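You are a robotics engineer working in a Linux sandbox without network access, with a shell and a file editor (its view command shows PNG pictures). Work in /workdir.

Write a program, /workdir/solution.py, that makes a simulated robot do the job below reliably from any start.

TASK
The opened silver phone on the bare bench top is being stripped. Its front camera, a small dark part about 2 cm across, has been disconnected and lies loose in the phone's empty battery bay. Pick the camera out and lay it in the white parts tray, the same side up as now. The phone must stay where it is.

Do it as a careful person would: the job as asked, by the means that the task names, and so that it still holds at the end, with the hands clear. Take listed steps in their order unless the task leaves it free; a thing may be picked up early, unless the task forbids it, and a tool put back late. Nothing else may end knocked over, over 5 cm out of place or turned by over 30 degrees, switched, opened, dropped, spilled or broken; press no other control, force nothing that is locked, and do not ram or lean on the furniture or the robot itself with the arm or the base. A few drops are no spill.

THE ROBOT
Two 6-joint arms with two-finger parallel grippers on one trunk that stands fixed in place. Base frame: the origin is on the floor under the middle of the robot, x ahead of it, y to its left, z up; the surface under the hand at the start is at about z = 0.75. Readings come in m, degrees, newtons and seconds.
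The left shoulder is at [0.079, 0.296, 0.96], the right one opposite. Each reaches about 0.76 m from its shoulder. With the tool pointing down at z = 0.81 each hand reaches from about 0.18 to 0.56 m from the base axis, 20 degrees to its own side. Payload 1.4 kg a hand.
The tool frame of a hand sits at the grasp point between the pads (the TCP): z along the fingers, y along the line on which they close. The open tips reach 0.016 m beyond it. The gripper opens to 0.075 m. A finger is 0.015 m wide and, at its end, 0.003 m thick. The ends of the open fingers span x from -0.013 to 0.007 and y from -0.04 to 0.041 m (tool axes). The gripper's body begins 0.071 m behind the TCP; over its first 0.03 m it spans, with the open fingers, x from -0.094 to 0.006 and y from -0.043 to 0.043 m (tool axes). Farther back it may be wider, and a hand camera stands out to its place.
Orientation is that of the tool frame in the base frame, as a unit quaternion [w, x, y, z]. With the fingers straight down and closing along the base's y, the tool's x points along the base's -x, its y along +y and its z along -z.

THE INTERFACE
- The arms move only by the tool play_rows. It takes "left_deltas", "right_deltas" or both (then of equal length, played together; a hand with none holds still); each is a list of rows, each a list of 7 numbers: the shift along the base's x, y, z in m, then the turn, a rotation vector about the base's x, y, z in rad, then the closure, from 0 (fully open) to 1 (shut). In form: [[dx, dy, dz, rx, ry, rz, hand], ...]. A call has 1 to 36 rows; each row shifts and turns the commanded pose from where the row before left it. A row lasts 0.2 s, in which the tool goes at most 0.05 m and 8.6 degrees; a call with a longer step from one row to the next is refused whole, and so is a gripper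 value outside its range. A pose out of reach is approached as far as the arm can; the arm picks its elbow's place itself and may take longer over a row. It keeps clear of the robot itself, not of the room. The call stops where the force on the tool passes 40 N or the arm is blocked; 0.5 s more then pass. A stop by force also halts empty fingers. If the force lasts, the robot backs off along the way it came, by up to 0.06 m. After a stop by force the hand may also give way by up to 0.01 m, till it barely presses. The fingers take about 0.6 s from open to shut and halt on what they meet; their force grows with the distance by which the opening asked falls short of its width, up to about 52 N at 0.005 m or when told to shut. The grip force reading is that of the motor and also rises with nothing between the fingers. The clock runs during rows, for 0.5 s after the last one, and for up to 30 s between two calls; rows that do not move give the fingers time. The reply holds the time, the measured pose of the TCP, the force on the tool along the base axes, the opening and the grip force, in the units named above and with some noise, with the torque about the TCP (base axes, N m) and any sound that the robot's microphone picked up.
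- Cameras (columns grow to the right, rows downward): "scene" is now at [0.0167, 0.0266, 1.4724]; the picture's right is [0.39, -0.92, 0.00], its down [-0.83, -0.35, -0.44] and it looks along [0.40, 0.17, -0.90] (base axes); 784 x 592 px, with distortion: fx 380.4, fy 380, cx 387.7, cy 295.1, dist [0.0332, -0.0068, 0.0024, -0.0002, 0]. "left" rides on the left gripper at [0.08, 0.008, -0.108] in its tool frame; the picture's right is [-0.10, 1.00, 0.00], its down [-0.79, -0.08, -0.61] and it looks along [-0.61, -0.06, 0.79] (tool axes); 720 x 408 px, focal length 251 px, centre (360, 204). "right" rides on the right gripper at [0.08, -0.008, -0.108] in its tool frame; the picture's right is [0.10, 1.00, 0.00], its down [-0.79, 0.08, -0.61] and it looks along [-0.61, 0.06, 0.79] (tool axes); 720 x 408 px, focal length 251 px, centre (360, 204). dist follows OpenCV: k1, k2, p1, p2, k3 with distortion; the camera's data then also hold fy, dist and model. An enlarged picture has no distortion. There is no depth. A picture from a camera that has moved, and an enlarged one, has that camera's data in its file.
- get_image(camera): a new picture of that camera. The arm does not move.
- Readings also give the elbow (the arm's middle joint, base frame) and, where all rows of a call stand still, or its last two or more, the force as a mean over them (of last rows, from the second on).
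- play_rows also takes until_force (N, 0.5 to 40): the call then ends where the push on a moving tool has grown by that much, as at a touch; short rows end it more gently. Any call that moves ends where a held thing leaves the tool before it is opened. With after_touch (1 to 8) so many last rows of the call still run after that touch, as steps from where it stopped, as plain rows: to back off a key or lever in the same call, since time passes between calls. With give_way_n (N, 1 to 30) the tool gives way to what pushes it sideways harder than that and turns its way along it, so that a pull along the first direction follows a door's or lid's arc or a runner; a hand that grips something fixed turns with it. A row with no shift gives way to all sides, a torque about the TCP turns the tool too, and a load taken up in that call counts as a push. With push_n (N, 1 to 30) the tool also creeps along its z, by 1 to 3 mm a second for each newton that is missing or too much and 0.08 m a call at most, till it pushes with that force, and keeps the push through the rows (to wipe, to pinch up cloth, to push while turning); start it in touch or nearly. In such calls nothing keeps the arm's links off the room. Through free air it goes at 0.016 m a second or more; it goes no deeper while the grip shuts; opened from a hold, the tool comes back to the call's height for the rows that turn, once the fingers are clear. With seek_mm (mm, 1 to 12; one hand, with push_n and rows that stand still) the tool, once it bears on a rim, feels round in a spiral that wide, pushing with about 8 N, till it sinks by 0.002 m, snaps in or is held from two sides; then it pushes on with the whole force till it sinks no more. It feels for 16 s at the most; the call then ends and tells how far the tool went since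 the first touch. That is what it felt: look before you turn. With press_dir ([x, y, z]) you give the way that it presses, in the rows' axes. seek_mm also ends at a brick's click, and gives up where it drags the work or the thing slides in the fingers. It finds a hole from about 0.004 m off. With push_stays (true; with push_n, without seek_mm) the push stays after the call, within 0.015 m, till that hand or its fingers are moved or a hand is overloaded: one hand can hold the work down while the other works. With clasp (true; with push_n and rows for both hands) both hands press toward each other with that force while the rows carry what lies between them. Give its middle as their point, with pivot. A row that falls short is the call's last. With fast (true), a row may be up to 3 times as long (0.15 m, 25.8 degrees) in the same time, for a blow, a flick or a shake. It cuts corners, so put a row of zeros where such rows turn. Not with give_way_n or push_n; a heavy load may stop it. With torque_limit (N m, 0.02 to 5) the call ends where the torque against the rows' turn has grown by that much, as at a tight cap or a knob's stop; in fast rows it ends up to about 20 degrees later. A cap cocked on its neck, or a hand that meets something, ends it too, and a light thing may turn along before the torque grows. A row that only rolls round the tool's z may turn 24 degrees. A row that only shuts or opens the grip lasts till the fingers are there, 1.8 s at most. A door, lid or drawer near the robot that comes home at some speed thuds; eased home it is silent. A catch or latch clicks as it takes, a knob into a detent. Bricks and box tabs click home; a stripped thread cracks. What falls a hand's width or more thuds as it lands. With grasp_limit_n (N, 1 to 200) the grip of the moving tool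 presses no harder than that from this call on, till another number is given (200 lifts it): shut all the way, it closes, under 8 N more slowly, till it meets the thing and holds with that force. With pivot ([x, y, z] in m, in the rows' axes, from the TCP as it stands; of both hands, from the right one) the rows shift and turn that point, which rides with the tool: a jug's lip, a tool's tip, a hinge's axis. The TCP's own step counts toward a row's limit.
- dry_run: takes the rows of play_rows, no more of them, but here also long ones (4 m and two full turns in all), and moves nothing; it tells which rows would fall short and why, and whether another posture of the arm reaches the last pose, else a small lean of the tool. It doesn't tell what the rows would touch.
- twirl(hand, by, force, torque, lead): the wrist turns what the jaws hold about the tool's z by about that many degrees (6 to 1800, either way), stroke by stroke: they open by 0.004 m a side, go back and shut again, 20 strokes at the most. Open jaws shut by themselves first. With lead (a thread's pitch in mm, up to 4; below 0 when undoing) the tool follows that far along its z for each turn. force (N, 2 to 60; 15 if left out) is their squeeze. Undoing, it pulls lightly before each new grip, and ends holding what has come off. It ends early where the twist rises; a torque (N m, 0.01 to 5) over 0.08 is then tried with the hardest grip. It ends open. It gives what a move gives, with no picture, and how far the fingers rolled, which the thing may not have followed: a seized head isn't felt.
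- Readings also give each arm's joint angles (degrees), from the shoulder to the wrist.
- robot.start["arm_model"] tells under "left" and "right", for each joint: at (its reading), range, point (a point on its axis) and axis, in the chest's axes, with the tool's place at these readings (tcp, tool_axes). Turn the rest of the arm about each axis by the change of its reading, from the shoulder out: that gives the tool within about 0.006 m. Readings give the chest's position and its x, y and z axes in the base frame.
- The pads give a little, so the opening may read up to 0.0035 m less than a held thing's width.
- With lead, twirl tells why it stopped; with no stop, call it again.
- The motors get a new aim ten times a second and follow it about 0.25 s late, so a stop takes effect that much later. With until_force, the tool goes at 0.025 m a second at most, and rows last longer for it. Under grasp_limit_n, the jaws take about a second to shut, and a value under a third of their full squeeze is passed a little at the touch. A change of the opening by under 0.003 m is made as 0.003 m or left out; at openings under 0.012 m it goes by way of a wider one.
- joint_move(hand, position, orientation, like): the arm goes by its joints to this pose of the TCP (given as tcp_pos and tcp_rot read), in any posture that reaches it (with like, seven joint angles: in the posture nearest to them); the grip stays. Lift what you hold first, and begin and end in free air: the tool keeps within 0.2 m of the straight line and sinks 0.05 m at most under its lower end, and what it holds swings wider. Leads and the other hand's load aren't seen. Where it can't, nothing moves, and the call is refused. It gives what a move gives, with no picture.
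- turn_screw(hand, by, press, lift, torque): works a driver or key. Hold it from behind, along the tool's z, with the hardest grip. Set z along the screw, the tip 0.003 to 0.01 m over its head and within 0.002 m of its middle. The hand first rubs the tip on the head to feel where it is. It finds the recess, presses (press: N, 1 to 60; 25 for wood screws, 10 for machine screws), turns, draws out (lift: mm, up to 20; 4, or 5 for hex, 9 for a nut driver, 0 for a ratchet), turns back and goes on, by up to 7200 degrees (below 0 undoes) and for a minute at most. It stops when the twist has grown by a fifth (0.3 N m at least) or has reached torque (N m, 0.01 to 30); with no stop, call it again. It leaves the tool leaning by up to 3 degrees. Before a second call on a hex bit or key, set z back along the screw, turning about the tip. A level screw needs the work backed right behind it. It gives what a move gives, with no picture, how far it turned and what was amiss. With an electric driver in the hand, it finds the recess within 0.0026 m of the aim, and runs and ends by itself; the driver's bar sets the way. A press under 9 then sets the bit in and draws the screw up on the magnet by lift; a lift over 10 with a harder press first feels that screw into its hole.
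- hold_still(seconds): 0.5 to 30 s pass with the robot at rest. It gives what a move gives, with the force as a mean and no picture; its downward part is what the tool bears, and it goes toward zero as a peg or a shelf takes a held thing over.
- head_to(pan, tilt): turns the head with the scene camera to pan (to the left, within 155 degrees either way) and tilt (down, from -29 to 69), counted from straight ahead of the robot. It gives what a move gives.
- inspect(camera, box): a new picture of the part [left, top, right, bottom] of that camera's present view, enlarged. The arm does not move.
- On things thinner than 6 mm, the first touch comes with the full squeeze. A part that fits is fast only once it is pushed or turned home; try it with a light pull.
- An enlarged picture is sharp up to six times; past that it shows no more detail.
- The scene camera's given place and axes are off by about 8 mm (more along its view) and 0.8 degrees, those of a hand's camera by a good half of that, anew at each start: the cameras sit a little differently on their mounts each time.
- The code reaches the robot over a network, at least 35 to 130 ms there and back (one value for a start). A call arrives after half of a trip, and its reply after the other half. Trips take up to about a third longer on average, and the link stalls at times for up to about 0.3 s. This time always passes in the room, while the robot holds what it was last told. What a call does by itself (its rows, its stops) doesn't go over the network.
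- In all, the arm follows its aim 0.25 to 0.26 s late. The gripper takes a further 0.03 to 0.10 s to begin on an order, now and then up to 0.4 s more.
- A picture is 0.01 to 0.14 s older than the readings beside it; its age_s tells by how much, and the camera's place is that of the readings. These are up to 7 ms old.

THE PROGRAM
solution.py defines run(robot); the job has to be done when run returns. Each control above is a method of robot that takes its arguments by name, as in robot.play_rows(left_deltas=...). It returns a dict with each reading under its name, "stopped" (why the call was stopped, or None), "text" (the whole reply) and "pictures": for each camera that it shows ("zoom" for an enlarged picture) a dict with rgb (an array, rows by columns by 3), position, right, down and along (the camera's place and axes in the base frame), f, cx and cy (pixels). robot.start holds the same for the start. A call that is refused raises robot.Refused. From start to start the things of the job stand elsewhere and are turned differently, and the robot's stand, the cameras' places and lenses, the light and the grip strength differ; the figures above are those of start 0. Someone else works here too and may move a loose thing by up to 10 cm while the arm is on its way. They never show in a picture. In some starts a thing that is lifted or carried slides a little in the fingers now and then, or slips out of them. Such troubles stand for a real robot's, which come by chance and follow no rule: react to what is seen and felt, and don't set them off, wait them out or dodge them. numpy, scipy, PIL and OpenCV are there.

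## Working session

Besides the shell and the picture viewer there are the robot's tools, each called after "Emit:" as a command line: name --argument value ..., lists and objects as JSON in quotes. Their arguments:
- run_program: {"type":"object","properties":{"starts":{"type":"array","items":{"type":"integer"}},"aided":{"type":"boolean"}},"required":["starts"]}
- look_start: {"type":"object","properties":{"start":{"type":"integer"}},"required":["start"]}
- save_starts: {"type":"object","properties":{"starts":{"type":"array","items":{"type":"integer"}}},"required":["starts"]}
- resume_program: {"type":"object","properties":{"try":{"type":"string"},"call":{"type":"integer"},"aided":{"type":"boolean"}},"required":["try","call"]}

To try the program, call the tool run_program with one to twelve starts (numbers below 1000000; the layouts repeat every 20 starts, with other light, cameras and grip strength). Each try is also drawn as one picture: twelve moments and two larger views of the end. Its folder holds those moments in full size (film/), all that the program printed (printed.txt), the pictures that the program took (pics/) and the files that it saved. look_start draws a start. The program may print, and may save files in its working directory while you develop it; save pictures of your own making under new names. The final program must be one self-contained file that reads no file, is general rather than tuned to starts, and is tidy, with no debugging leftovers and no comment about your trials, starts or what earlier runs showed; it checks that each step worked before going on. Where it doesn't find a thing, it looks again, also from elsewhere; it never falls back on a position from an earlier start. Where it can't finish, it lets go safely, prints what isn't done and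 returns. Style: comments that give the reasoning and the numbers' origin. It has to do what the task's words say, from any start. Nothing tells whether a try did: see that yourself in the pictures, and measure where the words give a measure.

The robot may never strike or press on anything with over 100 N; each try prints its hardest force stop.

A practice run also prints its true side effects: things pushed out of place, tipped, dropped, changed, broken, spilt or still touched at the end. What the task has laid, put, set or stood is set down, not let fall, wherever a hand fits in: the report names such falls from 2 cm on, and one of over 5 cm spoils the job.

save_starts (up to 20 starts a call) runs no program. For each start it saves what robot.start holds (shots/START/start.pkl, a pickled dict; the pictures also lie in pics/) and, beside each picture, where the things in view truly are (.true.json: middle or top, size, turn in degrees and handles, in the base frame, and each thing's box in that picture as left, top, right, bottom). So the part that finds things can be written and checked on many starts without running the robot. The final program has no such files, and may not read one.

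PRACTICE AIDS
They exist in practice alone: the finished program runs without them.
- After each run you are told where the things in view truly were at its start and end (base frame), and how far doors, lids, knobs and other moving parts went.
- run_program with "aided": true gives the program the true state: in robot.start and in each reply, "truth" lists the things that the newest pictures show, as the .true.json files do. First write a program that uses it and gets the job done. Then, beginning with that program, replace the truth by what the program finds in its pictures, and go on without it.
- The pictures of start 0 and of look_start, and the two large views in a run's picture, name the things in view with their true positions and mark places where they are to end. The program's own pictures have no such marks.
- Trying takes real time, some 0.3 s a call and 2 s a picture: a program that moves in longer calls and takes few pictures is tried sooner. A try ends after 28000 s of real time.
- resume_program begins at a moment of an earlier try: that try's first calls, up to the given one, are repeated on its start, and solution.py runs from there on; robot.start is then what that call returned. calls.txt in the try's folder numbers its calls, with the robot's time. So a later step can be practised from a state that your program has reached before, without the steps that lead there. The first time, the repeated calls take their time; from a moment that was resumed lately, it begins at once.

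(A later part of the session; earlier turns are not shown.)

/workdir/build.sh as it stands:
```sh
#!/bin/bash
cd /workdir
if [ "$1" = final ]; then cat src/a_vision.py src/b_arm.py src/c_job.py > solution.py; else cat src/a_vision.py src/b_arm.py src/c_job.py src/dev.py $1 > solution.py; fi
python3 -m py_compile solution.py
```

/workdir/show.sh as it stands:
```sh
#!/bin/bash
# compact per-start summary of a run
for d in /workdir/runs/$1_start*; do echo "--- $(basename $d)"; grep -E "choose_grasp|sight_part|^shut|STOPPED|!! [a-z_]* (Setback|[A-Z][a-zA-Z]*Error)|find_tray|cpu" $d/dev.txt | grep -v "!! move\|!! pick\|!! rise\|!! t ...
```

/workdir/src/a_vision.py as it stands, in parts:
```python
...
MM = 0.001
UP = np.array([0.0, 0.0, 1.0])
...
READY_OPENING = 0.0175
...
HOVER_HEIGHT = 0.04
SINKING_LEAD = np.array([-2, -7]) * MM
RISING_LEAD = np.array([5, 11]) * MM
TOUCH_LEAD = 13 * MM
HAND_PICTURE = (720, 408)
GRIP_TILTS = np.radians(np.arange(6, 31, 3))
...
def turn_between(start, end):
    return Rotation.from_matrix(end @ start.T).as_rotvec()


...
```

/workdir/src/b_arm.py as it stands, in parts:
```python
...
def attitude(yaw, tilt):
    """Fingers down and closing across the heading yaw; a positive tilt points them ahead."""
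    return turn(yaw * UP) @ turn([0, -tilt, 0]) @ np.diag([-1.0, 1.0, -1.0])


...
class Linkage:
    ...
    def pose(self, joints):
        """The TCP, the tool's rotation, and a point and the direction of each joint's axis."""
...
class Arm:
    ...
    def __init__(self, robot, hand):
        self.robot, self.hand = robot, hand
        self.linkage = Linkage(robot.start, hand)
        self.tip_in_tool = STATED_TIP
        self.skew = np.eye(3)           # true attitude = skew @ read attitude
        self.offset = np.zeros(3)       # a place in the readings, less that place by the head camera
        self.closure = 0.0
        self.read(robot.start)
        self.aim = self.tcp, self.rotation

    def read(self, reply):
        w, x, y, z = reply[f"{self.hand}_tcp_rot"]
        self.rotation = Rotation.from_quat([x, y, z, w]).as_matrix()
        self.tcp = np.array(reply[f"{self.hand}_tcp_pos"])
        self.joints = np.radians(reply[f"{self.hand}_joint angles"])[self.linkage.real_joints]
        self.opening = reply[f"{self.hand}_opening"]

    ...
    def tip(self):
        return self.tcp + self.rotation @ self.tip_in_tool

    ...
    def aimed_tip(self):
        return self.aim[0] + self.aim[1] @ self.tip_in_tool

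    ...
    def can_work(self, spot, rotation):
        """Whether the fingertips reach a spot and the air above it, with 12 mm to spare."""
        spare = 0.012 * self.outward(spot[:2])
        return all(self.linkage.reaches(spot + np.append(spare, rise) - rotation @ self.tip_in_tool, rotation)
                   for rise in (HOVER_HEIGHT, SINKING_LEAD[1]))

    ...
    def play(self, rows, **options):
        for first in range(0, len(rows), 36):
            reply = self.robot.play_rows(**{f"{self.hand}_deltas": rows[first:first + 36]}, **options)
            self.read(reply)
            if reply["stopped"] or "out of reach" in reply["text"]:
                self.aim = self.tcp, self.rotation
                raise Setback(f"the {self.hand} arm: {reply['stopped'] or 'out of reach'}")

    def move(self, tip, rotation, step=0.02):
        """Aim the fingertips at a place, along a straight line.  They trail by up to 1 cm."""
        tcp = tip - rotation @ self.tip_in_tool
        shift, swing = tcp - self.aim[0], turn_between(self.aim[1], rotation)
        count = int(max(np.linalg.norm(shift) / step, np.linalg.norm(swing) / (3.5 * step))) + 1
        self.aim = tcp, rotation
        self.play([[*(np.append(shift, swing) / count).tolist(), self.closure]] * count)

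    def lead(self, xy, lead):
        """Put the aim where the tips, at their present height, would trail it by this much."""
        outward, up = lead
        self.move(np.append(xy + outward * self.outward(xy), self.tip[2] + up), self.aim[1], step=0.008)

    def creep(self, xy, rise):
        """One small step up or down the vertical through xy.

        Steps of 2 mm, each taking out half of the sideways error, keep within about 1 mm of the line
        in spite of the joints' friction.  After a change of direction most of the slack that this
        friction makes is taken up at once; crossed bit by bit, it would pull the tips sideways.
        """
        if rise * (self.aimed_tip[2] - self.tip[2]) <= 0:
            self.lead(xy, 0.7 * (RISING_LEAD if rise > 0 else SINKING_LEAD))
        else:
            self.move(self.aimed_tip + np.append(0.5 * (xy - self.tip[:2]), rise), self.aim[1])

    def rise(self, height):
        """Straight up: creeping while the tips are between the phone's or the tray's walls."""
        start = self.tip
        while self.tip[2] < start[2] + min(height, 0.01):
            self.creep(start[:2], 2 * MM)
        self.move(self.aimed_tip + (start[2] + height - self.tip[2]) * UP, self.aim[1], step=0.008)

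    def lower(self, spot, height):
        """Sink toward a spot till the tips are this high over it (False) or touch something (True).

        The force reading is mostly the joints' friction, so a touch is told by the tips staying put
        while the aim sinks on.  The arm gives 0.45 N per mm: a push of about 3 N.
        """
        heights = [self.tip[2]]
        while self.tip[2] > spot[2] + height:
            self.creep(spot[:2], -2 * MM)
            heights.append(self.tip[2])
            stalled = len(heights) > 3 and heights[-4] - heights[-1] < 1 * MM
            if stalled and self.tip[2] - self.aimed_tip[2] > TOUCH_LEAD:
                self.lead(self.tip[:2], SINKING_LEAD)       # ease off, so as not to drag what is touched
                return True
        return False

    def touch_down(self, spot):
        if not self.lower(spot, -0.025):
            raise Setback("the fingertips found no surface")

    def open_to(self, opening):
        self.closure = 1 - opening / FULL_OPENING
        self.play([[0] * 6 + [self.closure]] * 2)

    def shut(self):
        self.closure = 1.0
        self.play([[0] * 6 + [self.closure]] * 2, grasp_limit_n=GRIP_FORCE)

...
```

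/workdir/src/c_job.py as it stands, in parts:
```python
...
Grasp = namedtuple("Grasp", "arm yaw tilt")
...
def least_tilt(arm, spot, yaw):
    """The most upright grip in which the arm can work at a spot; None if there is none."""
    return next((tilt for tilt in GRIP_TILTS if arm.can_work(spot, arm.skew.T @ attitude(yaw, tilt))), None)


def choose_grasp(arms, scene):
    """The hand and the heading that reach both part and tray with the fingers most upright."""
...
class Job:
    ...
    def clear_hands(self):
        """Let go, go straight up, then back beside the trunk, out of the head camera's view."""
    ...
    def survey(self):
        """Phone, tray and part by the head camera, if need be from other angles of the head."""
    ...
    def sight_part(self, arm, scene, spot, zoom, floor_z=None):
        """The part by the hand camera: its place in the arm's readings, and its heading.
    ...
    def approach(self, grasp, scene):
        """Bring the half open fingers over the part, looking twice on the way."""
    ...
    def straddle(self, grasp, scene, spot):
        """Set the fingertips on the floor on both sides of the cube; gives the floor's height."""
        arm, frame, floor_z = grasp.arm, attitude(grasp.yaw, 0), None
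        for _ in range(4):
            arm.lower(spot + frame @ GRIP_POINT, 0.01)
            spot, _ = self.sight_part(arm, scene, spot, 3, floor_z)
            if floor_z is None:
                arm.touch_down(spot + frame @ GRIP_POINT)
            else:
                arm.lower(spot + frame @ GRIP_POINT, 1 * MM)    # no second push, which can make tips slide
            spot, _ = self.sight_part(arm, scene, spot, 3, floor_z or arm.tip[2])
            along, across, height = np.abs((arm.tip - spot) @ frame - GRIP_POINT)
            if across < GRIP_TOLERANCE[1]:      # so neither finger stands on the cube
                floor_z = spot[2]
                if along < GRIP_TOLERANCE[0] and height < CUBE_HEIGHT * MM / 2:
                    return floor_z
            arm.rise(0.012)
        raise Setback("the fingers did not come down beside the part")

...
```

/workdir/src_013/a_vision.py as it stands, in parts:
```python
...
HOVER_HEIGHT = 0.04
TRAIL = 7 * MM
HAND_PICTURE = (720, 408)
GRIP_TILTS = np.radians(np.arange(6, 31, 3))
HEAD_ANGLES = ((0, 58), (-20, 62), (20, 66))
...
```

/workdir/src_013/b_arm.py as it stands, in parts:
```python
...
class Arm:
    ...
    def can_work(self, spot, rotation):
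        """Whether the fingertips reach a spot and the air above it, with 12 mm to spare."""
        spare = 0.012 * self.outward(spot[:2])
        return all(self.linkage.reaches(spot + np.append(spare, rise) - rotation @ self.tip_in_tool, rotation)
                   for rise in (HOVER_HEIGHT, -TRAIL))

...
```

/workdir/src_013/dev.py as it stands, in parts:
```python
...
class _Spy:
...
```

Emit:
run_program --starts '[26,46]' --aided true

```text
start 26: the program ran to its end; ended at 85 s after 86 calls; force stops 0; side effects: none; picture: runs/014_start26/film.png
truly, at the start (base frame, m): front camera middle [0.476, 0.049, 0.753], turned -90.0 degrees; white parts tray top [0.447, -0.21, 0.753], turned -165.0 degrees; opened phone middle [0.48, 0.04, 0.753], turned -90.0 degrees; speaker module middle [0.43, 0.02, 0.753], turned -90.0 degrees; logic board middle [0.49, 0.032, 0.753], turned -90.0 degrees; parts tray middle [0.447, -0.21, 0.757], turned -165.0 degrees; opened phone middle [0.747, 0.23, 0.8], turned -85.0 degrees; mobile phone middle [0.76, 0.224, 0.786], turned -88.0 degrees; table fan middle [0.601, 0.474, 0.935], turned -90.0 degrees; fan rotor middle [0.597, 0.409, 1.156], turned to -0.2 degrees (shut 0.0, open 360.0); tilting fan head middle [0.597, 0.439, 1.157], turned to -0.0 degrees (shut 0.0, open 30.0)
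truly, at the end (base frame, m): front camera middle [0.456, -0.217, 0.756], turned -77.0 degrees; white parts tray top [0.447, -0.21, 0.753], turned -165.0 degrees; opened phone middle [0.48, 0.04, 0.753], turned -90.0 degrees; parts tray middle [0.447, -0.21, 0.757], turned -165.0 degrees; fan dial middle [0.566, 0.481, 0.951], turned to 0.0 degrees (shut 0.0, open 120.0); table fan middle [0.601, 0.474, 0.935], turned -90.0 degrees; speaker module middle [0.43, 0.021, 0.753], turned -90.0 degrees; fan rotor middle [0.597, 0.409, 1.156], turned to -0.2 degrees (shut 0.0, open 360.0)
truly, parts that move: fan rotor turns from 0 (shut) to 360 (open) degrees: -0.2 at the start, -0.2 to -0.2 on the way, -0.2 at the end; tilting fan head turns from 0 (shut) to 30 (open) degrees: -0 at the start, -0 to -0 on the way, -0 at the end; fan dial turns from 0 (shut) to 120 (open) degrees: 0 at the start, 0 to 0 on the way, 0 at the end; tweezer arm turns from 0 (shut) to 3 (open) degrees: 3.2 at the start, 3.2 to 3.2 on the way, 3.2 at the end
The front camera lies in the parts tray, lens up.

start 46: the program ran to its end; ended at 235 s after 247 calls; force stops 0; side effects: none; picture: runs/014_start46/film.png
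truly, at the start (base frame, m): front camera middle [0.476, 0.049, 0.753], turned -90.0 degrees; white parts tray top [0.447, -0.21, 0.753], turned -165.0 degrees; opened phone middle [0.48, 0.04, 0.753], turned -90.0 degrees; parts tray middle [0.447, -0.21, 0.757], turned -165.0 degrees; fan dial middle [0.565, 0.483, 0.952], turned to 0.0 degrees (shut 0.0, open 120.0); speaker module middle [0.43, 0.02, 0.753], turned -90.0 degrees; logic board middle [0.49, 0.032, 0.753], turned -90.0 degrees; table fan middle [0.599, 0.475, 0.935], turned -92.0 degrees; fan rotor middle [0.593, 0.41, 1.156], turned to -0.2 degrees (shut 0.0, open 360.0); tilting fan head middle [0.594, 0.44, 1.157], turned to -0.0 degrees (shut 0.0, open 30.0); rear camera middle [0.541, 0.02, 0.753], turned -90.0 degrees
truly, at the end (base frame, m): front camera middle [0.451, -0.214, 0.756], turned -75.0 degrees; white parts tray top [0.447, -0.21, 0.753], turned -165.0 degrees; opened phone middle [0.48, 0.04, 0.753], turned -90.0 degrees; parts tray middle [0.447, -0.21, 0.757], turned -165.0 degrees; fan dial middle [0.565, 0.483, 0.952], turned to 0.0 degrees (shut 0.0, open 120.0); table fan middle [0.599, 0.475, 0.935], turned -92.0 degrees; speaker module middle [0.43, 0.021, 0.753], turned -90.0 degrees; fan rotor middle [0.593, 0.41, 1.156], turned to -0.2 degrees (shut 0.0, open 360.0); tilting fan head middle [0.594, 0.44, 1.157], turned to -0.0 degrees (shut 0.0, open 30.0)
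truly, parts that move: fan dial turns from 0 (shut) to 120 (open) degrees: 0 at the start, 0 to 0 on the way, 0 at the end; fan rotor turns from 0 (shut) to 360 (open) degrees: -0.2 at the start, -0.2 to -0.2 on the way, -0.2 at the end; tilting fan head turns from 0 (shut) to 30 (open) degrees: -0 at the start, -0 to -0 on the way, -0 at the end; tweezer arm turns from 0 (shut) to 3 (open) degrees: 3.2 at the start, 3.2 to 3.2 on the way, 3.2 at the end; cross screwdriver swivel turns from 0 (shut) to 360 (open) degrees: -1.6 at the start, -1.6 to -1.6 on the way, -1.6 at the end
Looking again: the right arm: stopped in row 5 (right hand): the held thing left the tool; the commanded pose is now the measured one
The front camera lies in the parts tray, lens up.
```

```bash
cd /workdir && ./show.sh 014; cut -c1-130 runs/014_start26/dev.txt | sed -n '19,80p' | sed -e 's/s tray.*//' -e 's/   move . tip//' -e 's/open .* Fz/Fz/'; grep -v "^   move" runs/014_start46/dev.txt | cut -c1-150 | sed -e 's/s tray.*//' | sed -n '18,90p'
```

```text
--- 014_start26
T(0.92) Grasp(right 0 24) s [-6.1,5.7,46.4]y0 s [2.0,-1.3,30.6]y-2 s [-3.9,-0.9,7.6]y-2 s [2.4,1.6,0.0]y-4 s [0.2,0.2,5.3]y-4 s [0.1,0.1,0.9]y-4 shut open 9.2 grip 14.8 T(0.63) T(0.92) cpu 9 
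--- 014_start46
T(0.93) Grasp(left 2 6) s [2.4,22.9,48.5]y2 s [3.9,5.3,28.2]y2 s [-1.6,0.4,9.8]y2 s [2.2,-1.5,0.0]y2 s [2.9,-0.1,0.9]y354 s [2.5,-0.9,0.9]y356 s [-4.0,2.8,2.1]y-6 s [-3.7,2.6,1.0]y-6 s [0.5,-0.2,8.8]y354 s [-1.0,1.2,0.8]y354 shut open 9.5 grip 15.6 T(0.92) T(0.93) Grasp(right 356 6) s [0.3,15.0,33.7]y354 s [-1.6,2.0,23.4]y354 s [-0.9,-0.3,8.2]y354 s [0.5,-1.0,0.0]y-4 s [1.4,1.1,9.9]y354 s [1.1,0.7,0.7]y356 s [-2.9,-1.2,1.9]y-4 s [-1.3,-1.6,0.1]y356 shut open 9.2 grip 19.3 STOPPED stopped in row 5 (right hand): the held thing left the tool; the commanded pose is now the measured one !! carry Setback('the right arm: stopped in row 5 (right hand): the held thing left the tool; the commanded pose is now the measured one') T(0.93) Grasp(right 0 6) s [3.7,-3.9,42.7]y0 s [2.6,-1.1,29.1]y0 s [-0.4,0.4,9.6]y0 s [-3.3,0.4,0.0]y0 s [-3.3,-0.4,8.9]y0 s [0.6,0.9,0.9]y0 s [1.3,0.9,8.1]y0 s [-1.3,-0.4,0.3]y0 shut open 9.5 grip 11.8 T(0.72) T(0.93) cpu 24 
   match_part Found([486.7, 52.2] 0 0.79)
sight_part tip-spot [-6.1, 5.7, 46.4] yaw 0 offset [4.6, -3.2, -0.4]
 [486.7, 53.1, 781.5] lead [-0.0, 0.9, 8.9] Fz 1.0 t 17.7
  #13 inspect right camera [476.0, 49.0, 753.0] -90  phone [480.0, 40.0, 753.0] -90 
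   locate_camera (R[2.9, -0.6, -0.1], [359.0, 43.3, 858.4])
   match_part Found([484.7, 54.4] -2 0.75)
sight_part tip-spot [2.0, -1.3, 30.6] yaw -2 offset [2.2, -0.7, -0.2]
== approach (Grasp(right -2 27), [484.7, 54.4, 750.8])
 [485.8, 53.5, 779.3] lead [0.6, 0.6, 8.7] Fz 1.6 t 19.2
 [483.9, 53.5, 774.3] lead [-0.3, 0.2, 5.7] Fz 1.9 t 20.0
 [484.7, 54.6, 773.9] lead [0.6, 0.8, 7.4] Fz 1.7 t 20.8
 [484.5, 55.5, 771.5] lead [0.9, 1.7, 7.0] Fz 0.9 t 21.6
 [483.7, 54.9, 768.4] lead [0.5, 1.7, 5.9] Fz 1.6 t 22.4
 [484.2, 55.4, 768.2] lead [1.1, 2.4, 7.6] Fz 2.7 t 23.3
 [483.9, 55.2, 765.8] lead [1.0, 2.7, 7.2] Fz 2.3 t 24.1
 [482.2, 53.5, 761.3] lead [-0.6, 1.3, 4.7] Fz 1.7 t 25.0
 [482.3, 53.2, 760.9] lead [-1.3, 0.6, 6.3] Fz 0.7 t 25.8
 [482.0, 53.2, 757.5] lead [-2.3, 0.0, 4.9] Fz 0.7 t 26.6
  #24 inspect right camera [476.0, 49.0, 753.0] -90  phone [480.0, 40.0, 753.0] -90 
   locate_camera (R[4.0, -0.1, -0.0], [355.2, 42.3, 837.8])
   match_part Found([485.9, 54.1] -2 0.68)
sight_part tip-spot [-3.9, -0.9, 7.6] yaw -2 offset [3.2, -1.3, -1.1]
 [483.2, 53.3, 754.2] lead [-2.6, -0.4, 3.6] Fz 1.1 t 28.1
 [483.5, 53.3, 753.6] lead [-3.1, -0.8, 5.0] Fz 0.5 t 29.1
 [484.9, 54.6, 753.0] lead [-2.4, 0.1, 6.4] Fz 2.2 t 29.9
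 [485.6, 55.4, 753.2] lead [-1.8, 1.1, 8.6] Fz 1.9 t 30.8
 [487.3, 56.5, 751.8] lead [0.3, 2.8, 9.2] Fz 1.3 t 31.6
 [487.3, 56.6, 751.9] lead [1.4, 4.1, 11.3] Fz 3.7 t 32.4
 [487.2, 56.4, 751.5] lead [2.6, 5.2, 12.9] Fz 4.4 t 33.2
 [487.9, 55.9, 751.5] lead [4.5, 5.8, 14.9] Fz 4.4 t 34.0
 [487.0, 56.0, 752.2] lead [0.6, 1.4, 7.6] Fz 0.8 t 35.0
touch_down tip [487.0, 56.0, 752.2] open 17.2 grip 0.0
  #34 inspect right camera [478.0, 51.0, 753.0] -91  phone [480.0, 40.0, 753.0] -90 
   match_part Found([484.6, 54.5] -4 0.74)
sight_part tip-spot [2.4, 1.6, 0.0] yaw -4 offset [3.2, -1.3, -1.1]
 [489.6, 58.8, 763.5] lead [-0.1, 0.5, 3.7] Fz 0.0 t 36.7
 [489.2, 58.6, 764.5] lead [-0.5, 0.3, 4.0] Fz -0.2 t 37.6
rise tip [489.2, 58.6, 764.5] open 17.2 grip 0.0
 [486.5, 55.5, 757.5] lead [-0.4, -0.7, -1.0] Fz -0.7 t 38.6
  #38 inspect right camera [478.0, 51.0, 753.0] -91  phone [480.0, 40.0, 753.0] -90 
   match_part Found([486.3, 55.3] -4 0.73)
sight_part tip-spot [0.2, 0.2, 5.3] yaw -4 offset [3.2, -1.3, -1.1]
 [484.4, 55.4, 753.7] lead [0.2, 0.9, 1.1] Fz 0.9 t 39.9
 [484.4, 55.3, 753.4] lead [-0.3, 0.8, 2.8] Fz 0.5 t 40.7
 [484.7, 55.3, 753.2] lead [-0.4, 0.9, 4.6] Fz 2.4 t 41.5
 [484.9, 55.7, 753.4] lead [-0.5, 1.2, 6.8] Fz 1.1 t 42.3
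 [485.4, 55.6, 753.2] lead [-0.2, 1.3, 8.6] Fz 2.5 t 43.1
 [485.3, 55.6, 753.0] lead [-0.3, 1.5, 10.4] Fz 3.0 t 43.9
  #45 inspect right camera [478.0, 52.0, 753.0] -91  phone [480.0, 40.0, 753.0] -90 
   match_part Found([485.1, 55.5] -4 0.73)
sight_part tip-spot [0.1, 0.1, 0.9] yaw -4 offset [3.2, -1.3, -1.1]
== straddle 0.7522
shut tip [487.7, 56.7, 753.4] open 9.2 grip 14.8
 [491.5, 59.7, 766.7] lead [1.1, 0.8, 5.6] Fz 0.4 t 47.2
 [485.5, 54.0, 770.3] lead [-4.9, -4.9, -12.5] Fz -2.9 t 48.4
rise tip [485.5, 54.0, 770.3] open 9.2 grip 14.5
== pick (Grasp(right -2 27), (0, [485.3, 55.6, 752.2], R[-0.5, 153.8, -2.9]))
 [453.1, -210.8, 783.1] lead [-2.1, 0.5, -6.1] Fz -1.5 t 51.8
  #50 get_image scene camera [447.0, -216.0, 787.0] -76  phone [480.0, 40.0, 753.0] -90 
   find_tray Found([450.0, -208.0] -75 0.63)
== carry (0.0000, [455.2, -211.3, 754.2], R[-17.2, 152.1, 4.1])
 [456.9, -210.4, 781.1] lead [1.7, 0.9, 4.9] Fz 2.7 t 53.1
   locate_camera (R[2.9, 1.2, -0.2], [397.8, 74.5, 897.7])
   match_part Found([478.4, 41.8] 2 0.86)
sight_part tip-spot [3.9, 5.3, 28.2] yaw 2 offset [-3.0, -25.4, -1.5]
== approach (Grasp(left 2 6), [478.4, 41.8, 749.5])
  #22 inspect left camera [476.0, 49.0, 753.0] -90  phone [480.0, 40.0, 753.0] -90 
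   locate_camera (R[3.3, 1.3, -0.2], [393.4, 68.3, 880.4])
   match_part Found([477.8, 41.5] 2 0.80)
sight_part tip-spot [-1.6, 0.4, 9.8] yaw 2 offset [-3.6, -25.7, -1.4]
touch_down tip [479.9, 41.0, 750.1] open 17.0 grip 0.1
  #34 inspect left camera [476.0, 49.0, 753.0] -90  phone [480.0, 40.0, 753.0] -90 
   match_part Found([477.7, 42.5] 2 0.77)
sight_part tip-spot [2.2, -1.5, 0.0] yaw 2 offset [-3.6, -25.7, -1.4]
rise tip [484.6, 38.5, 761.4] open 17.0 grip 0.0
  #38 inspect left camera [473.0, 50.0, 753.0] -97  phone [480.0, 40.0, 753.0] -90 
   match_part Found([476.2, 41.8] 354 0.75)
sight_part tip-spot [2.9, -0.1, 0.9] yaw 354 offset [-3.6, -25.7, -1.4]
  #39 inspect left camera [473.0, 50.0, 753.0] -97  phone [480.0, 40.0, 753.0] -90 
   match_part Found([476.5, 42.6] 356 0.75)
sight_part tip-spot [2.5, -0.9, 0.9] yaw 356 offset [-3.6, -25.7, -1.4]
rise tip [478.1, 42.0, 761.4] open 17.0 grip 0.0
  #49 inspect left camera [473.0, 50.0, 753.0] -97  phone [480.0, 40.0, 753.0] -90 
   match_part Found([476.4, 42.8] -6 0.72)
sight_part tip-spot [-4.0, 2.8, 2.1] yaw -6 offset [-3.6, -25.7, -1.4]
  #52 inspect left camera [474.0, 50.0, 753.0] -97  phone [480.0, 40.0, 753.0] -90 
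   match_part Found([475.9, 42.9] -6 0.73)
sight_part tip-spot [-3.7, 2.6, 1.0] yaw -6 offset [-3.6, -25.7, -1.4]
rise tip [471.2, 46.2, 763.7] open 17.0 grip 0.0
  #65 inspect left camera [474.0, 50.0, 753.0] -97  phone [480.0, 40.0, 753.0] -90 
   match_part Found([475.4, 42.2] 354 0.81)
sight_part tip-spot [0.5, -0.2, 8.8] yaw 354 offset [-3.6, -25.7, -1.4]
  #71 inspect left camera [474.0, 50.0, 753.0] -97  phone [480.0, 40.0, 753.0] -90 
   match_part Found([475.3, 41.1] 354 0.76)
sight_part tip-spot [-1.0, 1.2, 0.8] yaw 354 offset [-3.6, -25.7, -1.4]
== straddle 0.7501
shut tip [474.5, 41.5, 751.5] open 9.5 grip 15.6
rise tip [474.0, 42.1, 774.2] open 9.5 grip 15.4
== pick (Grasp(left 2 6), (0, [474.3, 42.3, 750.1], R[-4.0, 172.4, -3.6]))
   bench_release (inf, [470.8, -62.6, 749.1], R[4.7, 158.9, -0.9])
  #76 get_image scene camera [471.0, -53.0, 786.0] -97  phone [480.0, 40.0, 753.0] -90 
   find_tray Found([456.0, -198.0] -72 0.92)
== carry (inf, [470.8, -62.6, 749.1], R[4.7, 158.9, -0.9])
touch_down tip [471.4, -64.2, 753.4] open 9.5 grip 15.4
open_to tip [472.5, -64.5, 754.2] open 17.3 grip 0.0
rise tip [476.7, -67.5, 786.6] open 17.3 grip 0.0
== set_down None
== clear_hands None
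  #101 get_image scene camera [471.0, -54.0, 752.0] -96  phone [480.0, 40.0, 753.0] -90 
   find_phone Found([484.0, 56.0] 0 0.82)
   find_tray Found([458.0, -196.0] -72 0.93)
  #102 inspect scene camera [471.0, -54.0, 752.0] -96  phone [480.0, 40.0, 753.0] -90 
   match_part Found([478.0, -36.7] 356 0.87)
   choose_grasp Grasp(right 356 6)
open_to tip [200.9, -341.2, 927.5] open 75.1 grip 0.0
  #105 inspect right camera [471.0, -54.0, 752.0] -96  phone [480.0, 40.0, 753.0] -90 
   find_fingertips None
  #107 inspect right camera [471.0, -54.0, 752.0] -96  phone [480.0, 40.0, 753.0] -90 
   find_fingertips [4.3, 0.5, 6.7]
== measure_fingertips None
open_to tip [386.3, -2.1, 883.6] open 17.3 grip 0.0
  #110 inspect right camera [471.0, -54.0, 752.0] -96  phone [480.0, 40.0, 753.0] -90 
   locate_camera (R[2.8, -0.2, 1.7], [390.2, -31.3, 888.8])
   match_part Found([476.0, -52.1] 354 0.87)
sight_part tip-spot [0.3, 15.0, 33.7] yaw 354 offset [-2.4, -15.1, 11.4]
  #112 inspect right camera [471.0, -54.0, 752.0] -96  phone [480.0, 40.0, 753.0] -90 
   locate_camera (R[2.9, -0.1, 2.0], [389.3, -36.4, 879.7])
   match_part Found([476.2, -52.6] 354 0.86)
sight_part tip-spot [-1.6, 2.0, 23.4] yaw 354 offset [-2.1, -14.9, 11.6]
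== approach (Grasp(right 354 6), [476.2, -52.6, 761.6])
  #122 inspect right camera [471.0, -54.0, 752.0] -96  phone [480.0, 40.0, 753.0] -90 
   locate_camera None
   match_part Found([475.3, -53.0] 354 0.82)
sight_part tip-spot [-0.9, -0.3, 8.2] yaw 354 offset [-2.1, -14.9, 11.6]
touch_down tip [475.0, -52.9, 761.4] open 17.3 grip 0.0
```

```bash
cd /workdir && ls src *.py runs | tr '\n' ' '; cat src/exp1.py; ls runs/006_start0; head -c 1500 runs/014_start26/calls.txt
```

```text
arm0.py kin.py leads.py lib.py mont.py reg.py solution.py summ.py t1.py t2.py t3.py t4.py t5.py t6.py tv.py  runs: 002_start0 003_start1 004_start0 005_start0 005_start2 005_start5 006_start20 006_start21 006_start22 006_start23 006_start24 006_start25 006_start26 006_start27 006_start28 006_start29 006_start34 006_start37 007_start20 007_start21 008_start20 008_start22 008_start23 008_start26 008_start28 008_start34 008_start37 008_start39 009_start23 009_start26 009_start28 010_start23 010_start28 011_start23 012_start23 012_start28 013_start23 013_start26 013_start28 013_start34 014_start26 014_start46  src: a_vision.py b_arm.py c_job.py dev.py exp1.py 
def run(robot):
    job = Job(robot); job.clear_hands()
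    T={t['name']:t for t in robot.start['truth'][::-1]}
    c=np.array(T['front camera']['centre']); arm=job.arms[0]
    tilt=6
    while not arm.can_work(c, attitude(0,np.radians(tilt))): tilt+=2
    R=attitude(0,np.radians(tilt)); rng=np.random.default_rng(1); log=[]
    def shift(d,n=1):
        p,Q=arm.pose(arm.aim)[:2]
        arm.play([arm.solve(p+np.array(d)*(i+1)/n,Q,arm.aim) for i in range(n)])
    def absolute(tip,n=1):
        shift(tip-(arm.pose(arm.aim)[0]+arm.pose(arm.aim)[1]@arm.tip_in_tool),n)
    LAG=np.radians([0.22,0.8,0.47,0.33,0.38,0.3])
    for scheme in ('C.5','C.9','D','E','F'):
        off=np.zeros(3)
        for i in range(7):
            goal=c+0.03*UP+rng.uniform(-1,1,3)*[0.002,0.002,0.002]; tr=[]
            if scheme=='E':
                absolute(goal+off+0.022*UP,2)
                absolute(goal+off,4); tr.append(arm.tip-goal); off-=0.7*(arm.tip-goal)
            else:
                arm.move(goal+0.026*UP,R); arm.move(goal+0.013*UP,R)
                for k in range(16):
                    e=goal-arm.tip
                    if scheme[0]=='C':
                        g=float(scheme[1:]); shift([g*e[0],g*e[1],-0.002])
                    elif scheme=='D':
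                        arm.move(arm.tip+[0.6*e[0],0.6*e[1],-0.002],arm.rotation)
                    else:
                        p,Q=arm.pose(arm.aim)[:2]; a=arm.solve(p+[0.6*e[0],0.6*e[1],-0.002],Q,arm.aim)
                        s=LAG*[1,0,1,1,1,0]
                        arm.play([a+s*m for m in (1,-0.8,0.6,-0.4,0)])
                    tr.append(arm.tip-goal)
                    if arm.tip[2]<goal[2]: break
            log.append((scheme,np.array(tr)))
    _pk.dump(log,open('exp.pkl','wb'))
1 2.2 s play_rows
2 4.2 s play_rows
3 5.4 s head_to
4 5.5 s get_image
5 6.1 s inspect
6 8.9 s play_rows
7 12.2 s play_rows
8 12.3 s inspect
9 13.7 s play_rows
10 15.9 s play_rows
11 16.0 s inspect
12 17.7 s play_rows
13 17.8 s inspect
14 19.2 s play_rows
15 20.0 s play_rows
16 20.8 s play_rows
17 21.6 s play_rows
18 22.4 s play_rows
19 23.3 s play_rows
20 24.1 s play_rows
21 25.0 s play_rows
22 25.8 s play_rows
23 26.6 s play_rows
24 26.7 s inspect
25 28.1 s play_rows
26 29.1 s play_rows
27 29.9 s play_rows
28 30.8 s play_rows
29 31.6 s play_rows
30 32.4 s play_rows
31 33.2 s play_rows
32 34.0 s play_rows
33 35.0 s play_rows
34 35.1 s inspect
35 36.7 s play_rows
36 37.6 s play_rows
37 38.6 s play_rows
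38 38.6 s inspect
39 39.9 s play_rows
40 40.7 s play_rows
41 41.5 s play_rows
42 42.3 s play_rows
43 43.1 s play_rows
44 43.9 s play_rows
45 44.0 s inspect
46 45.9 s play_rows
47 47.2 s play_rows
48 48.4 s play_rows
49 51.8 s play_rows
50 51.9 s get_image
51 53.1 s play_rows
52 53.9 s play_rows
53 54.7 s play_rows
54 55.5 s play_rows
55 56.5 s play_rows
56 57.3 s play_rows
57 58.1 s play_rows
58 59.0 s play_rows
59 59.8 s play_rows
60 60.6 s play_rows
61 61.4 s play_rows
62 62.2 s play_rows
63 63.0 s play_rows
64 63.9 s play_rows
65 64.7 s play_rows
66 65.5 s play_rows
67 66.3 s play_rows
68 67.1 s play_rows
69 67.9 s play_rows
70 68.7 s play_rows
71 69.6 s play_rows
72 70.8 s play_rows
73 71.8 s play_rows
74 73.2 s play_rows
75 74.0 s play_rows
76 74.8 s play_rows
77 75.7 s plals: cannot access 'runs/006_start0': No such file or directory
```

```bash
cd /workdir && cat > src/exp2.py <<'EOF'

def run(robot):
    job = Job(robot); job.clear_hands()
    T={t['name']:t for t in robot.start['truth'][::-1]}
    c=np.array(T['front camera']['centre']); arm=job.arms[0]
    R=attitude(0,least_tilt(arm,c,0.0)); out=open('exp.txt','w')
    arm.move(c+0.09*UP,R); arm.move(c+0.065*UP,R)
    def step(dz,n,tag=''):
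        z0=arm.tip[2]
        arm.aim=(arm.aim[0]+dz*MM*UP,arm.aim[1]); arm.play([[0,0,dz*MM/n,0,0,0,0]]*n)
        at,_,points,axes=arm.linkage.pose(arm.joints)
        J=np.hstack([np.cross(axes,at-points),axes]).T
        dq=np.linalg.solve(J,np.append(arm.tcp-arm.aim[0],turn_between(arm.aim[1],arm.rotation)))
        print("%+3d/%-2d dz %5.1f lead"%(dz,n,(arm.tip[2]-z0)*1e3),np.round((arm.tip-arm.aimed_tip)*1e3,1),"dq",np.round(np.degrees(dq),2)[:4],"F",arm._r['left_wrist_force'][2],file=out,flush=True)
    for _ in range(8): step(-2,1)
    for _ in range(14): step(2,1)
    for _ in range(12): step(-2,1)
    for n in (1,2,5,15):
        step(15,n); step(-15,n)
    for n in (1,3,6,15):
        step(30,n); step(-30,n)
    for d in (8,8,8,-8,-8,-8,4,4,4,4,4,4,-4,-4,-4,-4,-4,-4): step(d,1)
    for _ in range(3): step(0,3)
EOF
./build.sh src/exp2.py
```

```text
(no output)
```

Emit:
run_program --starts '[46]' --aided true

```text
start 46: the program ran to its end; ended at 86 s after 75 calls; force stops 0; side effects: none; picture: runs/015_start46/film.png
truly, at the start (base frame, m): front camera middle [0.476, 0.049, 0.753], turned -90.0 degrees; white parts tray top [0.447, -0.21, 0.753], turned -165.0 degrees; opened phone middle [0.48, 0.04, 0.753], turned -90.0 degrees; parts tray middle [0.447, -0.21, 0.757], turned -165.0 degrees; fan dial middle [0.565, 0.483, 0.952], turned to 0.0 degrees (shut 0.0, open 120.0); speaker module middle [0.43, 0.02, 0.753], turned -90.0 degrees; logic board middle [0.49, 0.032, 0.753], turned -90.0 degrees; table fan middle [0.599, 0.475, 0.935], turned -92.0 degrees; fan rotor middle [0.593, 0.41, 1.156], turned to -0.2 degrees (shut 0.0, open 360.0); tilting fan head middle [0.594, 0.44, 1.157], turned to -0.0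 degrees (shut 0.0, open 30.0); rear camera middle [0.541, 0.02, 0.753], turned -90.0 degrees
truly, at the end (base frame, m): front camera middle [0.476, 0.049, 0.753], turned -90.0 degrees; white parts tray top [0.447, -0.21, 0.753], turned -165.0 degrees; opened phone middle [0.48, 0.04, 0.753], turned -90.0 degrees; logic board middle [0.49, 0.032, 0.753], turned -90.0 degrees; speaker module middle [0.43, 0.02, 0.753], turned -90.0 degrees; parts tray middle [0.447, -0.21, 0.757], turned -165.0 degrees; opened phone middle [0.747, 0.23, 0.8], turned -85.0 degrees; logic board middle [0.757, 0.222, 0.799], turned -85.0 degrees; opened phone middle [0.759, 0.227, 0.793], turned -82.0 degrees; mobile phone middle [0.76, 0.224, 0.786], turned -88.0 degrees; repair mat middle [0.8, -0.05, 0.786], turned -88.0 degrees; lap desk middle [0.817, -0.022, 0.766], turned -90.0 degrees; curved tweezers middle [0.768, -0.189, 0.787], turned -5.0 degrees; tweezer arm middle [0.759, -0.186, 0.792], turned to 3.2 degrees (shut 0.0, open 3.0); inline switch middle [0.766, 0.301, 0.761], turned -78.0 degrees; ribbed parts tray middle [0.776, 0.288, 0.752], turned -90.0 degrees
truly, parts that move: fan dial turns from 0 (shut) to 120 (open) degrees: 0 at the start, 0 to 0 on the way, 0 at the end; fan rotor turns from 0 (shut) to 360 (open) degrees: -0.2 at the start, -0.2 to -0.2 on the way, -0.2 at the end; tilting fan head turns from 0 (shut) to 30 (open) degrees: -0 at the start, -0 to -0 on the way, -0 at the end; tweezer arm turns from 0 (shut) to 3 (open) degrees: 3.2 at the start, 3.2 to 3.2 on the way, 3.2 at the end
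```

```bash
cd /workdir && cat runs/015_start46/exp.txt
```

```text
 -2/1  dz  -3.3 lead [-1.4  0.8 -3.6] dq [-0.2   0.64 -0.32  0.3 ] F 0.4
 -2/1  dz  -0.1 lead [-0.1 -0.1 -1.7] dq [-0.16  0.58 -0.68  0.36] F 1.1
 -2/1  dz  -5.8 lead [-2.6  1.2 -5.5] dq [-0.16  0.49  0.4  -0.12] F -0.6
 -2/1  dz  -0.0 lead [-1.4  0.7 -3.5] dq [-0.17  0.48 -0.06  0.09] F -0.5
 -2/1  dz  -1.7 lead [-1.7  0.3 -3.2] dq [-0.12  0.45 -0.07  0.13] F 0.2
 -2/1  dz  -3.9 lead [-1.9  1.3 -5.1] dq [-0.19  0.52  0.25 -0.1 ] F -0.4
 -2/1  dz  -0.8 lead [-1.3  0.3 -3.9] dq [-0.14  0.63 -0.26  0.14] F -0.1
 -2/1  dz  -1.2 lead [-1.7  0.2 -3.1] dq [-0.11  0.49 -0.16  0.19] F -0.6
 +2/1  dz  -0.2 lead [-2.1  0.6 -5.3] dq [-0.14  0.51  0.31 -0.21] F -1.5
 +2/1  dz   2.1 lead [-1.7  0.5 -5.2] dq [-0.14  0.49  0.32 -0.29] F -1.1
 +2/1  dz   4.2 lead [-0.4 -0.5 -3. ] dq [-0.09  0.39 -0.03 -0.2 ] F -1.0
 +2/1  dz   0.3 lead [-0.9  0.  -4.7] dq [-0.13  0.33  0.5  -0.56] F -1.2
 +2/1  dz   3.9 lead [-0.7 -0.2 -2.8] dq [-0.1   0.2   0.31 -0.34] F -1.8
 +2/1  dz   0.3 lead [-1.1  0.3 -4.5] dq [-0.15  0.16  0.78 -0.68] F -1.6
 +2/1  dz   2.4 lead [-0.8 -0.2 -4.1] dq [-0.12  0.36  0.3  -0.4 ] F -2.2
 +2/1  dz   2.4 lead [-0.6 -0.4 -3.7] dq [-0.11  0.46  0.01 -0.21] F -0.7
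 +2/1  dz   0.3 lead [-1.6  0.6 -5.4] dq [-0.15  0.42  0.5  -0.4 ] F -1.3
 +2/1  dz   6.0 lead [ 0.1 -0.6 -1.3] dq [-0.1   0.02  0.29 -0.4 ] F 0.9
 +2/1  dz   2.2 lead [-0.5 -0.7 -1.1] dq [-0.08  0.03  0.23 -0.26] F -1.4
 +2/1  dz   6.1 lead [ 1.8 -1.6  2.9] dq [-0.11  0.11 -0.88  0.26] F -0.5
 +2/1  dz   0.8 lead [ 0.8 -1.1  1.8] dq [-0.1   0.14 -0.66  0.27] F -1.7
 +2/1  dz   2.3 lead [ 0.5 -1.   2.1] dq [-0.1  -0.   -0.45  0.2 ] F -0.9
 -2/1  dz  -0.1 lead [ 0.9 -1.4  4. ] dq [-0.1  -0.04 -0.81  0.44] F 0.5
 -2/1  dz  -0.3 lead [ 1.7 -1.8  5.6] dq [-0.09  0.19 -1.65  0.95] F 1.0
 -2/1  dz  -5.4 lead [ 0.1 -1.   2.3] dq [-0.08 -0.19 -0.14  0.07] F 0.2
 -2/1  dz  -1.9 lead [ 0.9 -1.6  2.4] dq [-0.06  0.29 -1.08  0.54] F 1.5
 -2/1  dz  -3.1 lead [ 0.4 -0.8  1.3] dq [-0.1   0.19 -0.63  0.35] F 1.0
 -2/1  dz  -3.4 lead [-0.3 -0.7 -0.1] dq [-0.09  0.12 -0.16  0.05] F 0.8
 -2/1  dz  -0.7 lead [ 0.1 -0.9  1.2] dq [-0.09  0.32 -0.84  0.53] F 0.3
 -2/1  dz  -3.9 lead [-1.  -0.7 -0.7] dq [-0.06  0.34 -0.44  0.36] F 0.9
 -2/1  dz  -0.6 lead [ 0.3 -1.1  0.7] dq [-0.05  0.54 -1.16  0.69] F 2.0
 -2/1  dz  -3.0 lead [-0.4 -1.  -0.3] dq [-0.08  0.34 -0.53  0.3 ] F 0.2
 -2/1  dz  -1.7 lead [-0.4 -0.9 -0. ] dq [-0.09  0.31 -0.54  0.34] F 0.8
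 -2/1  dz  -4.5 lead [-0.8  0.  -2.5] dq [-0.14  0.31  0.03 -0.08] F 0.9
+15/1  dz  10.8 lead [-2.5  0.8 -6.7] dq [-0.11  0.34  0.97 -0.63] F -2.1
-15/1  dz -10.2 lead [-0.9 -0.2 -1.9] dq [-0.11  0.3  -0.08  0.05] F -0.7
+15/2  dz  14.8 lead [-0.1 -0.7 -2.1] dq [-0.1   0.21  0.12 -0.32] F -1.0
-15/2  dz  -9.0 lead [ 1.8 -1.6  3.9] dq [-0.13  0.5  -1.83  1.08] F 1.5
+15/5  dz   8.0 lead [-1.2 -0.6 -3.1] dq [-0.04  0.05  0.65 -0.54] F -1.3
-15/5  dz  -9.3 lead [ 1.  -1.3  2.6] dq [-0.08  0.47 -1.46  0.9 ] F 0.9
+15/15 dz  12.6 lead [ 1.  -1.8  0.2] dq [-0.05  0.36 -0.71  0.1 ] F -0.7
-15/15 dz -14.9 lead [-0.2 -1.4  0.3] dq [-0.03  0.29 -0.59  0.31] F 0.5
+30/1  dz  34.8 lead [ 2.  -2.1  5.1] dq [-0.08 -0.5  -0.22 -0.2 ] F -1.2
-30/1  dz -36.7 lead [-1.3 -0.6 -1.6] dq [-0.05  0.23 -0.01  0.05] F 1.1
+30/3  dz  30.3 lead [-0.1 -1.  -1.3] dq [-0.03 -0.22  0.74 -0.72] F -1.4
-30/3  dz -30.8 lead [-1.5 -0.5 -2.2] dq [-0.03  0.49 -0.38  0.31] F 0.1
+30/6  dz  33.5 lead [ 0.7 -1.7  1.3] dq [-0.04 -0.37  0.4  -0.54] F -0.8
-30/6  dz -30.1 lead [ 0.5 -1.6  1.3] dq [-0.02  0.36 -0.96  0.51] F 0.5
+30/15 dz  33.8 lead [ 3.1 -1.9  5.1] dq [-0.15 -0.31 -0.6  -0.12] F 1.1
-30/15 dz -37.7 lead [-1.2 -0.6 -2.6] dq [-0.04  0.64 -0.57  0.35] F 0.3
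 +8/1  dz   5.3 lead [-2.2  0.6 -5.3] dq [-0.1   0.52  0.3  -0.14] F -1.5
 +8/1  dz   9.6 lead [-1.1 -0.7 -3.7] dq [-0.05  0.31  0.3  -0.35] F -1.7
 +8/1  dz   9.5 lead [-1.  -1.1 -2.2] dq [-0.01 -0.11  0.76 -0.64] F -0.3
 -8/1  dz  -8.4 lead [-2.1 -0.1 -2.6] dq [-0.06  0.33  0.03  0.16] F 0.8
 -8/1  dz -10.4 lead [-3.2  0.3 -5. ] dq [-0.    0.54  0.2   0.09] F -0.3
 -8/1  dz  -5.5 lead [-1.4 -0.8 -2.5] dq [ 0.02  0.39 -0.13  0.06] F 0.3
 +4/1  dz   2.5 lead [-2.1 -0.1 -4. ] dq [-0.04  0.22  0.56 -0.36] F -1.0
 +4/1  dz   4.5 lead [-1.8 -0.9 -3.5] dq [ 0.03  0.49 -0.08  0.01] F -1.2
 +4/1  dz   3.1 lead [-2.2 -0.8 -4.4] dq [ 0.04  0.31  0.47 -0.36] F -2.6
 +4/1  dz   8.6 lead [ 1.2 -1.3  0.2] dq [-0.1   0.08 -0.21 -0.22] F 0.4
 +4/1  dz   2.9 lead [-0.6 -0.9 -0.8] dq [ 0.   -0.1   0.4  -0.34] F -1.1
 +4/1  dz   5.9 lead [ 0.1 -2.   1. ] dq [ 0.05 -0.14  0.04 -0.25] F -2.0
 -4/1  dz  -1.2 lead [ 1.2 -2.2  3.8] dq [ 0.02  0.16 -1.19  0.58] F 1.6
 -4/1  dz  -3.0 lead [ 1.5 -3.1  4.8] dq [ 0.08  0.15 -1.4   0.64] F 1.4
 -4/1  dz  -8.0 lead [-0.3 -1.2  0.8] dq [-0.04  0.23 -0.58  0.36] F 1.4
 -4/1  dz  -3.2 lead [ 0.5 -2.   1.6] dq [-0.02  0.37 -1.05  0.53] F 0.4
 -4/1  dz  -6.9 lead [-1.3 -0.6 -1.3] dq [-0.01  0.34 -0.3   0.28] F 0.5
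 -4/1  dz  -2.1 lead [-0.  -1.7  0.6] dq [ 0.01  0.2  -0.5   0.2 ] F 0.2
 +0/3  dz  -0.1 lead [-0.1 -1.7  0.5] dq [ 0.02  0.17 -0.41  0.15] F 0.9
 +0/3  dz   0.0 lead [-0.1 -1.7  0.5] dq [ 0.02  0.17 -0.41  0.15] F 0.5
 +0/3  dz  -0.1 lead [-0.1 -1.7  0.4] dq [ 0.02  0.17 -0.39  0.13] F 0.7
```

```bash
cd /workdir && python3 - <<'EOF'
p='src/b_arm.py'; s=open(p).read()
a=s.index("    def lead(self, xy, lead):"); b=s.index("    def touch_down(self, spot):")
s=s[:a]+'''    def creep(self, xy, rise):
        """One small step up or down that also takes out half of the sideways error from xy."""
        self.move(self.aimed_tip + np.append(0.5 * (xy - self.tip[:2]), rise), self.aim[1])

    def rise(self, height):
        """Straight up, creeping while the tips are between the phone's or the tray's walls."""
        start = self.tip
        self.move(start, self.aim[1], step=0.008)       # no pull is left that could drag the tips
        while self.tip[2] < start[2] + min(height, 0.01):
            self.creep(start[:2], 2 * CREEP if self.tip[2] < start[2] + 1 * MM else CREEP)
        if height > 0.01:
            self.move(self.aimed_tip + (start[2] + height - self.tip[2]) * UP, self.aim[1], step=0.008)

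    def lower(self, spot, height):
        """Sink toward a spot till the tips are this high over it (False) or touch something (True).

        The force reading is mostly the joints' friction, so a touch is told by the tips staying put
        while the aim sinks on.  Friction alone holds them for up to four steps; at the expected
        height three are enough.  The arm gives 0.45 N per mm, so the push is 3 to 5 N.
        """
        lowest, stalled = self.tip[2], 0
        while self.tip[2] > spot[2] + height:
            self.creep(spot[:2], -CREEP)
            trail = self.tip[2] - self.aimed_tip[2]
            if self.tip[2] < lowest - 1 * MM:
                lowest, stalled, self.free_trail = self.tip[2], 0, trail
            elif trail > self.free_trail:       # until then the joints only take up their slack
                stalled += 1
            if stalled >= (3 if self.tip[2] < spot[2] + 1 * MM else 5):
                self.move(self.tip - self.free_trail * UP, self.aim[1], step=0.008)     # ease off
                return True
        return False

'''+s[b:]
s=s.replace("for rise in (HOVER_HEIGHT, SINKING_LEAD[1]))","for rise in (HOVER_HEIGHT, -TRAIL))")
s=s.replace("        self.closure = 0.0\n","        self.closure = 0.0\n        self.free_trail = TRAIL         # how far the tips were above their aim when they last sank freely\n")
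open(p,'w').write(s)
p='src/a_vision.py'; s=open(p).read()
s=s.replace("SINKING_LEAD = np.array([-2, -7]) * MM\nRISING_LEAD = np.array([5, 11]) * MM\nTOUCH_LEAD = 13 * MM\n","TRAIL = 7 * MM\nCREEP = 2 * MM\n")
open(p,'w').write(s)
p='src/c_job.py'; s=open(p).read()
s=s.replace("            arm.rise(0.012)\n","            arm.rise(0.01)\n")
open(p,'w').write(s)
EOF
cat > src/exp3.py <<'EOF'

def run(robot):
    global GRIP_POINT, GRIP_TOLERANCE
    robot=_Spy(robot); job = Job(robot); job.clear_hands(); out=open('exp.txt','w')
    scene=job.survey(); grasp=choose_grasp(job.arms,scene); arm=grasp.arm
    GRIP_TOLERANCE=np.array([3,2.8])*MM
    for gx in (-3,5,-2,4,-4,6,3):
        GRIP_POINT=np.array([gx,0,0])*MM
        try:
            g,spot=job.approach(grasp,scene)
            fz=job.straddle(g,scene,spot)
            spot,_=job.sight_part(arm,scene,spot,3,fz); tip0=arm.tip
            miss=(arm.tip-spot)@attitude(g.yaw,0)
            T0={t['name']:t for t in robot.get_image(camera='scene')['truth'][::-1]}
            arm.shut(); op=arm.opening; tip1=arm.tip
            arm.rise(0.03)
            r=robot.inspect(camera=arm.hand,box=[290,115,430,195]); T={t['name']:t for t in r['truth'][::-1]}
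            c=T.get('front camera'); c0=T0.get('front camera')
            print("tilt %.0f gx %+d miss(tool)"%(np.degrees(g.tilt),gx),np.round(miss*1e3,1),"shutmove",np.round((tip1-tip0)*1e3,1),"open %.1f %.1f"%(op*1e3,arm.opening*1e3),"tiprise %.1f"%((arm.tip[2]-fz)*1e3),c and (np.round((np.array(c['centre'])[2]-0.753)*1e3,1),c['yaw'],c.get('size')),c0 and c0['yaw'],file=out,flush=True)
            arm.touch_down(np.append(tip0[:2],fz)); arm.open_to(READY_OPENING); arm.rise(0.03)
        except Setback as e:
            print(gx,"setback",e,file=out,flush=True)
        job.clear_hands(); scene=job.survey(); grasp=Grasp(arm,scene.part.yaw,grasp.tilt)
EOF
./build.sh src/exp3.py
```

```text
(no output)
```

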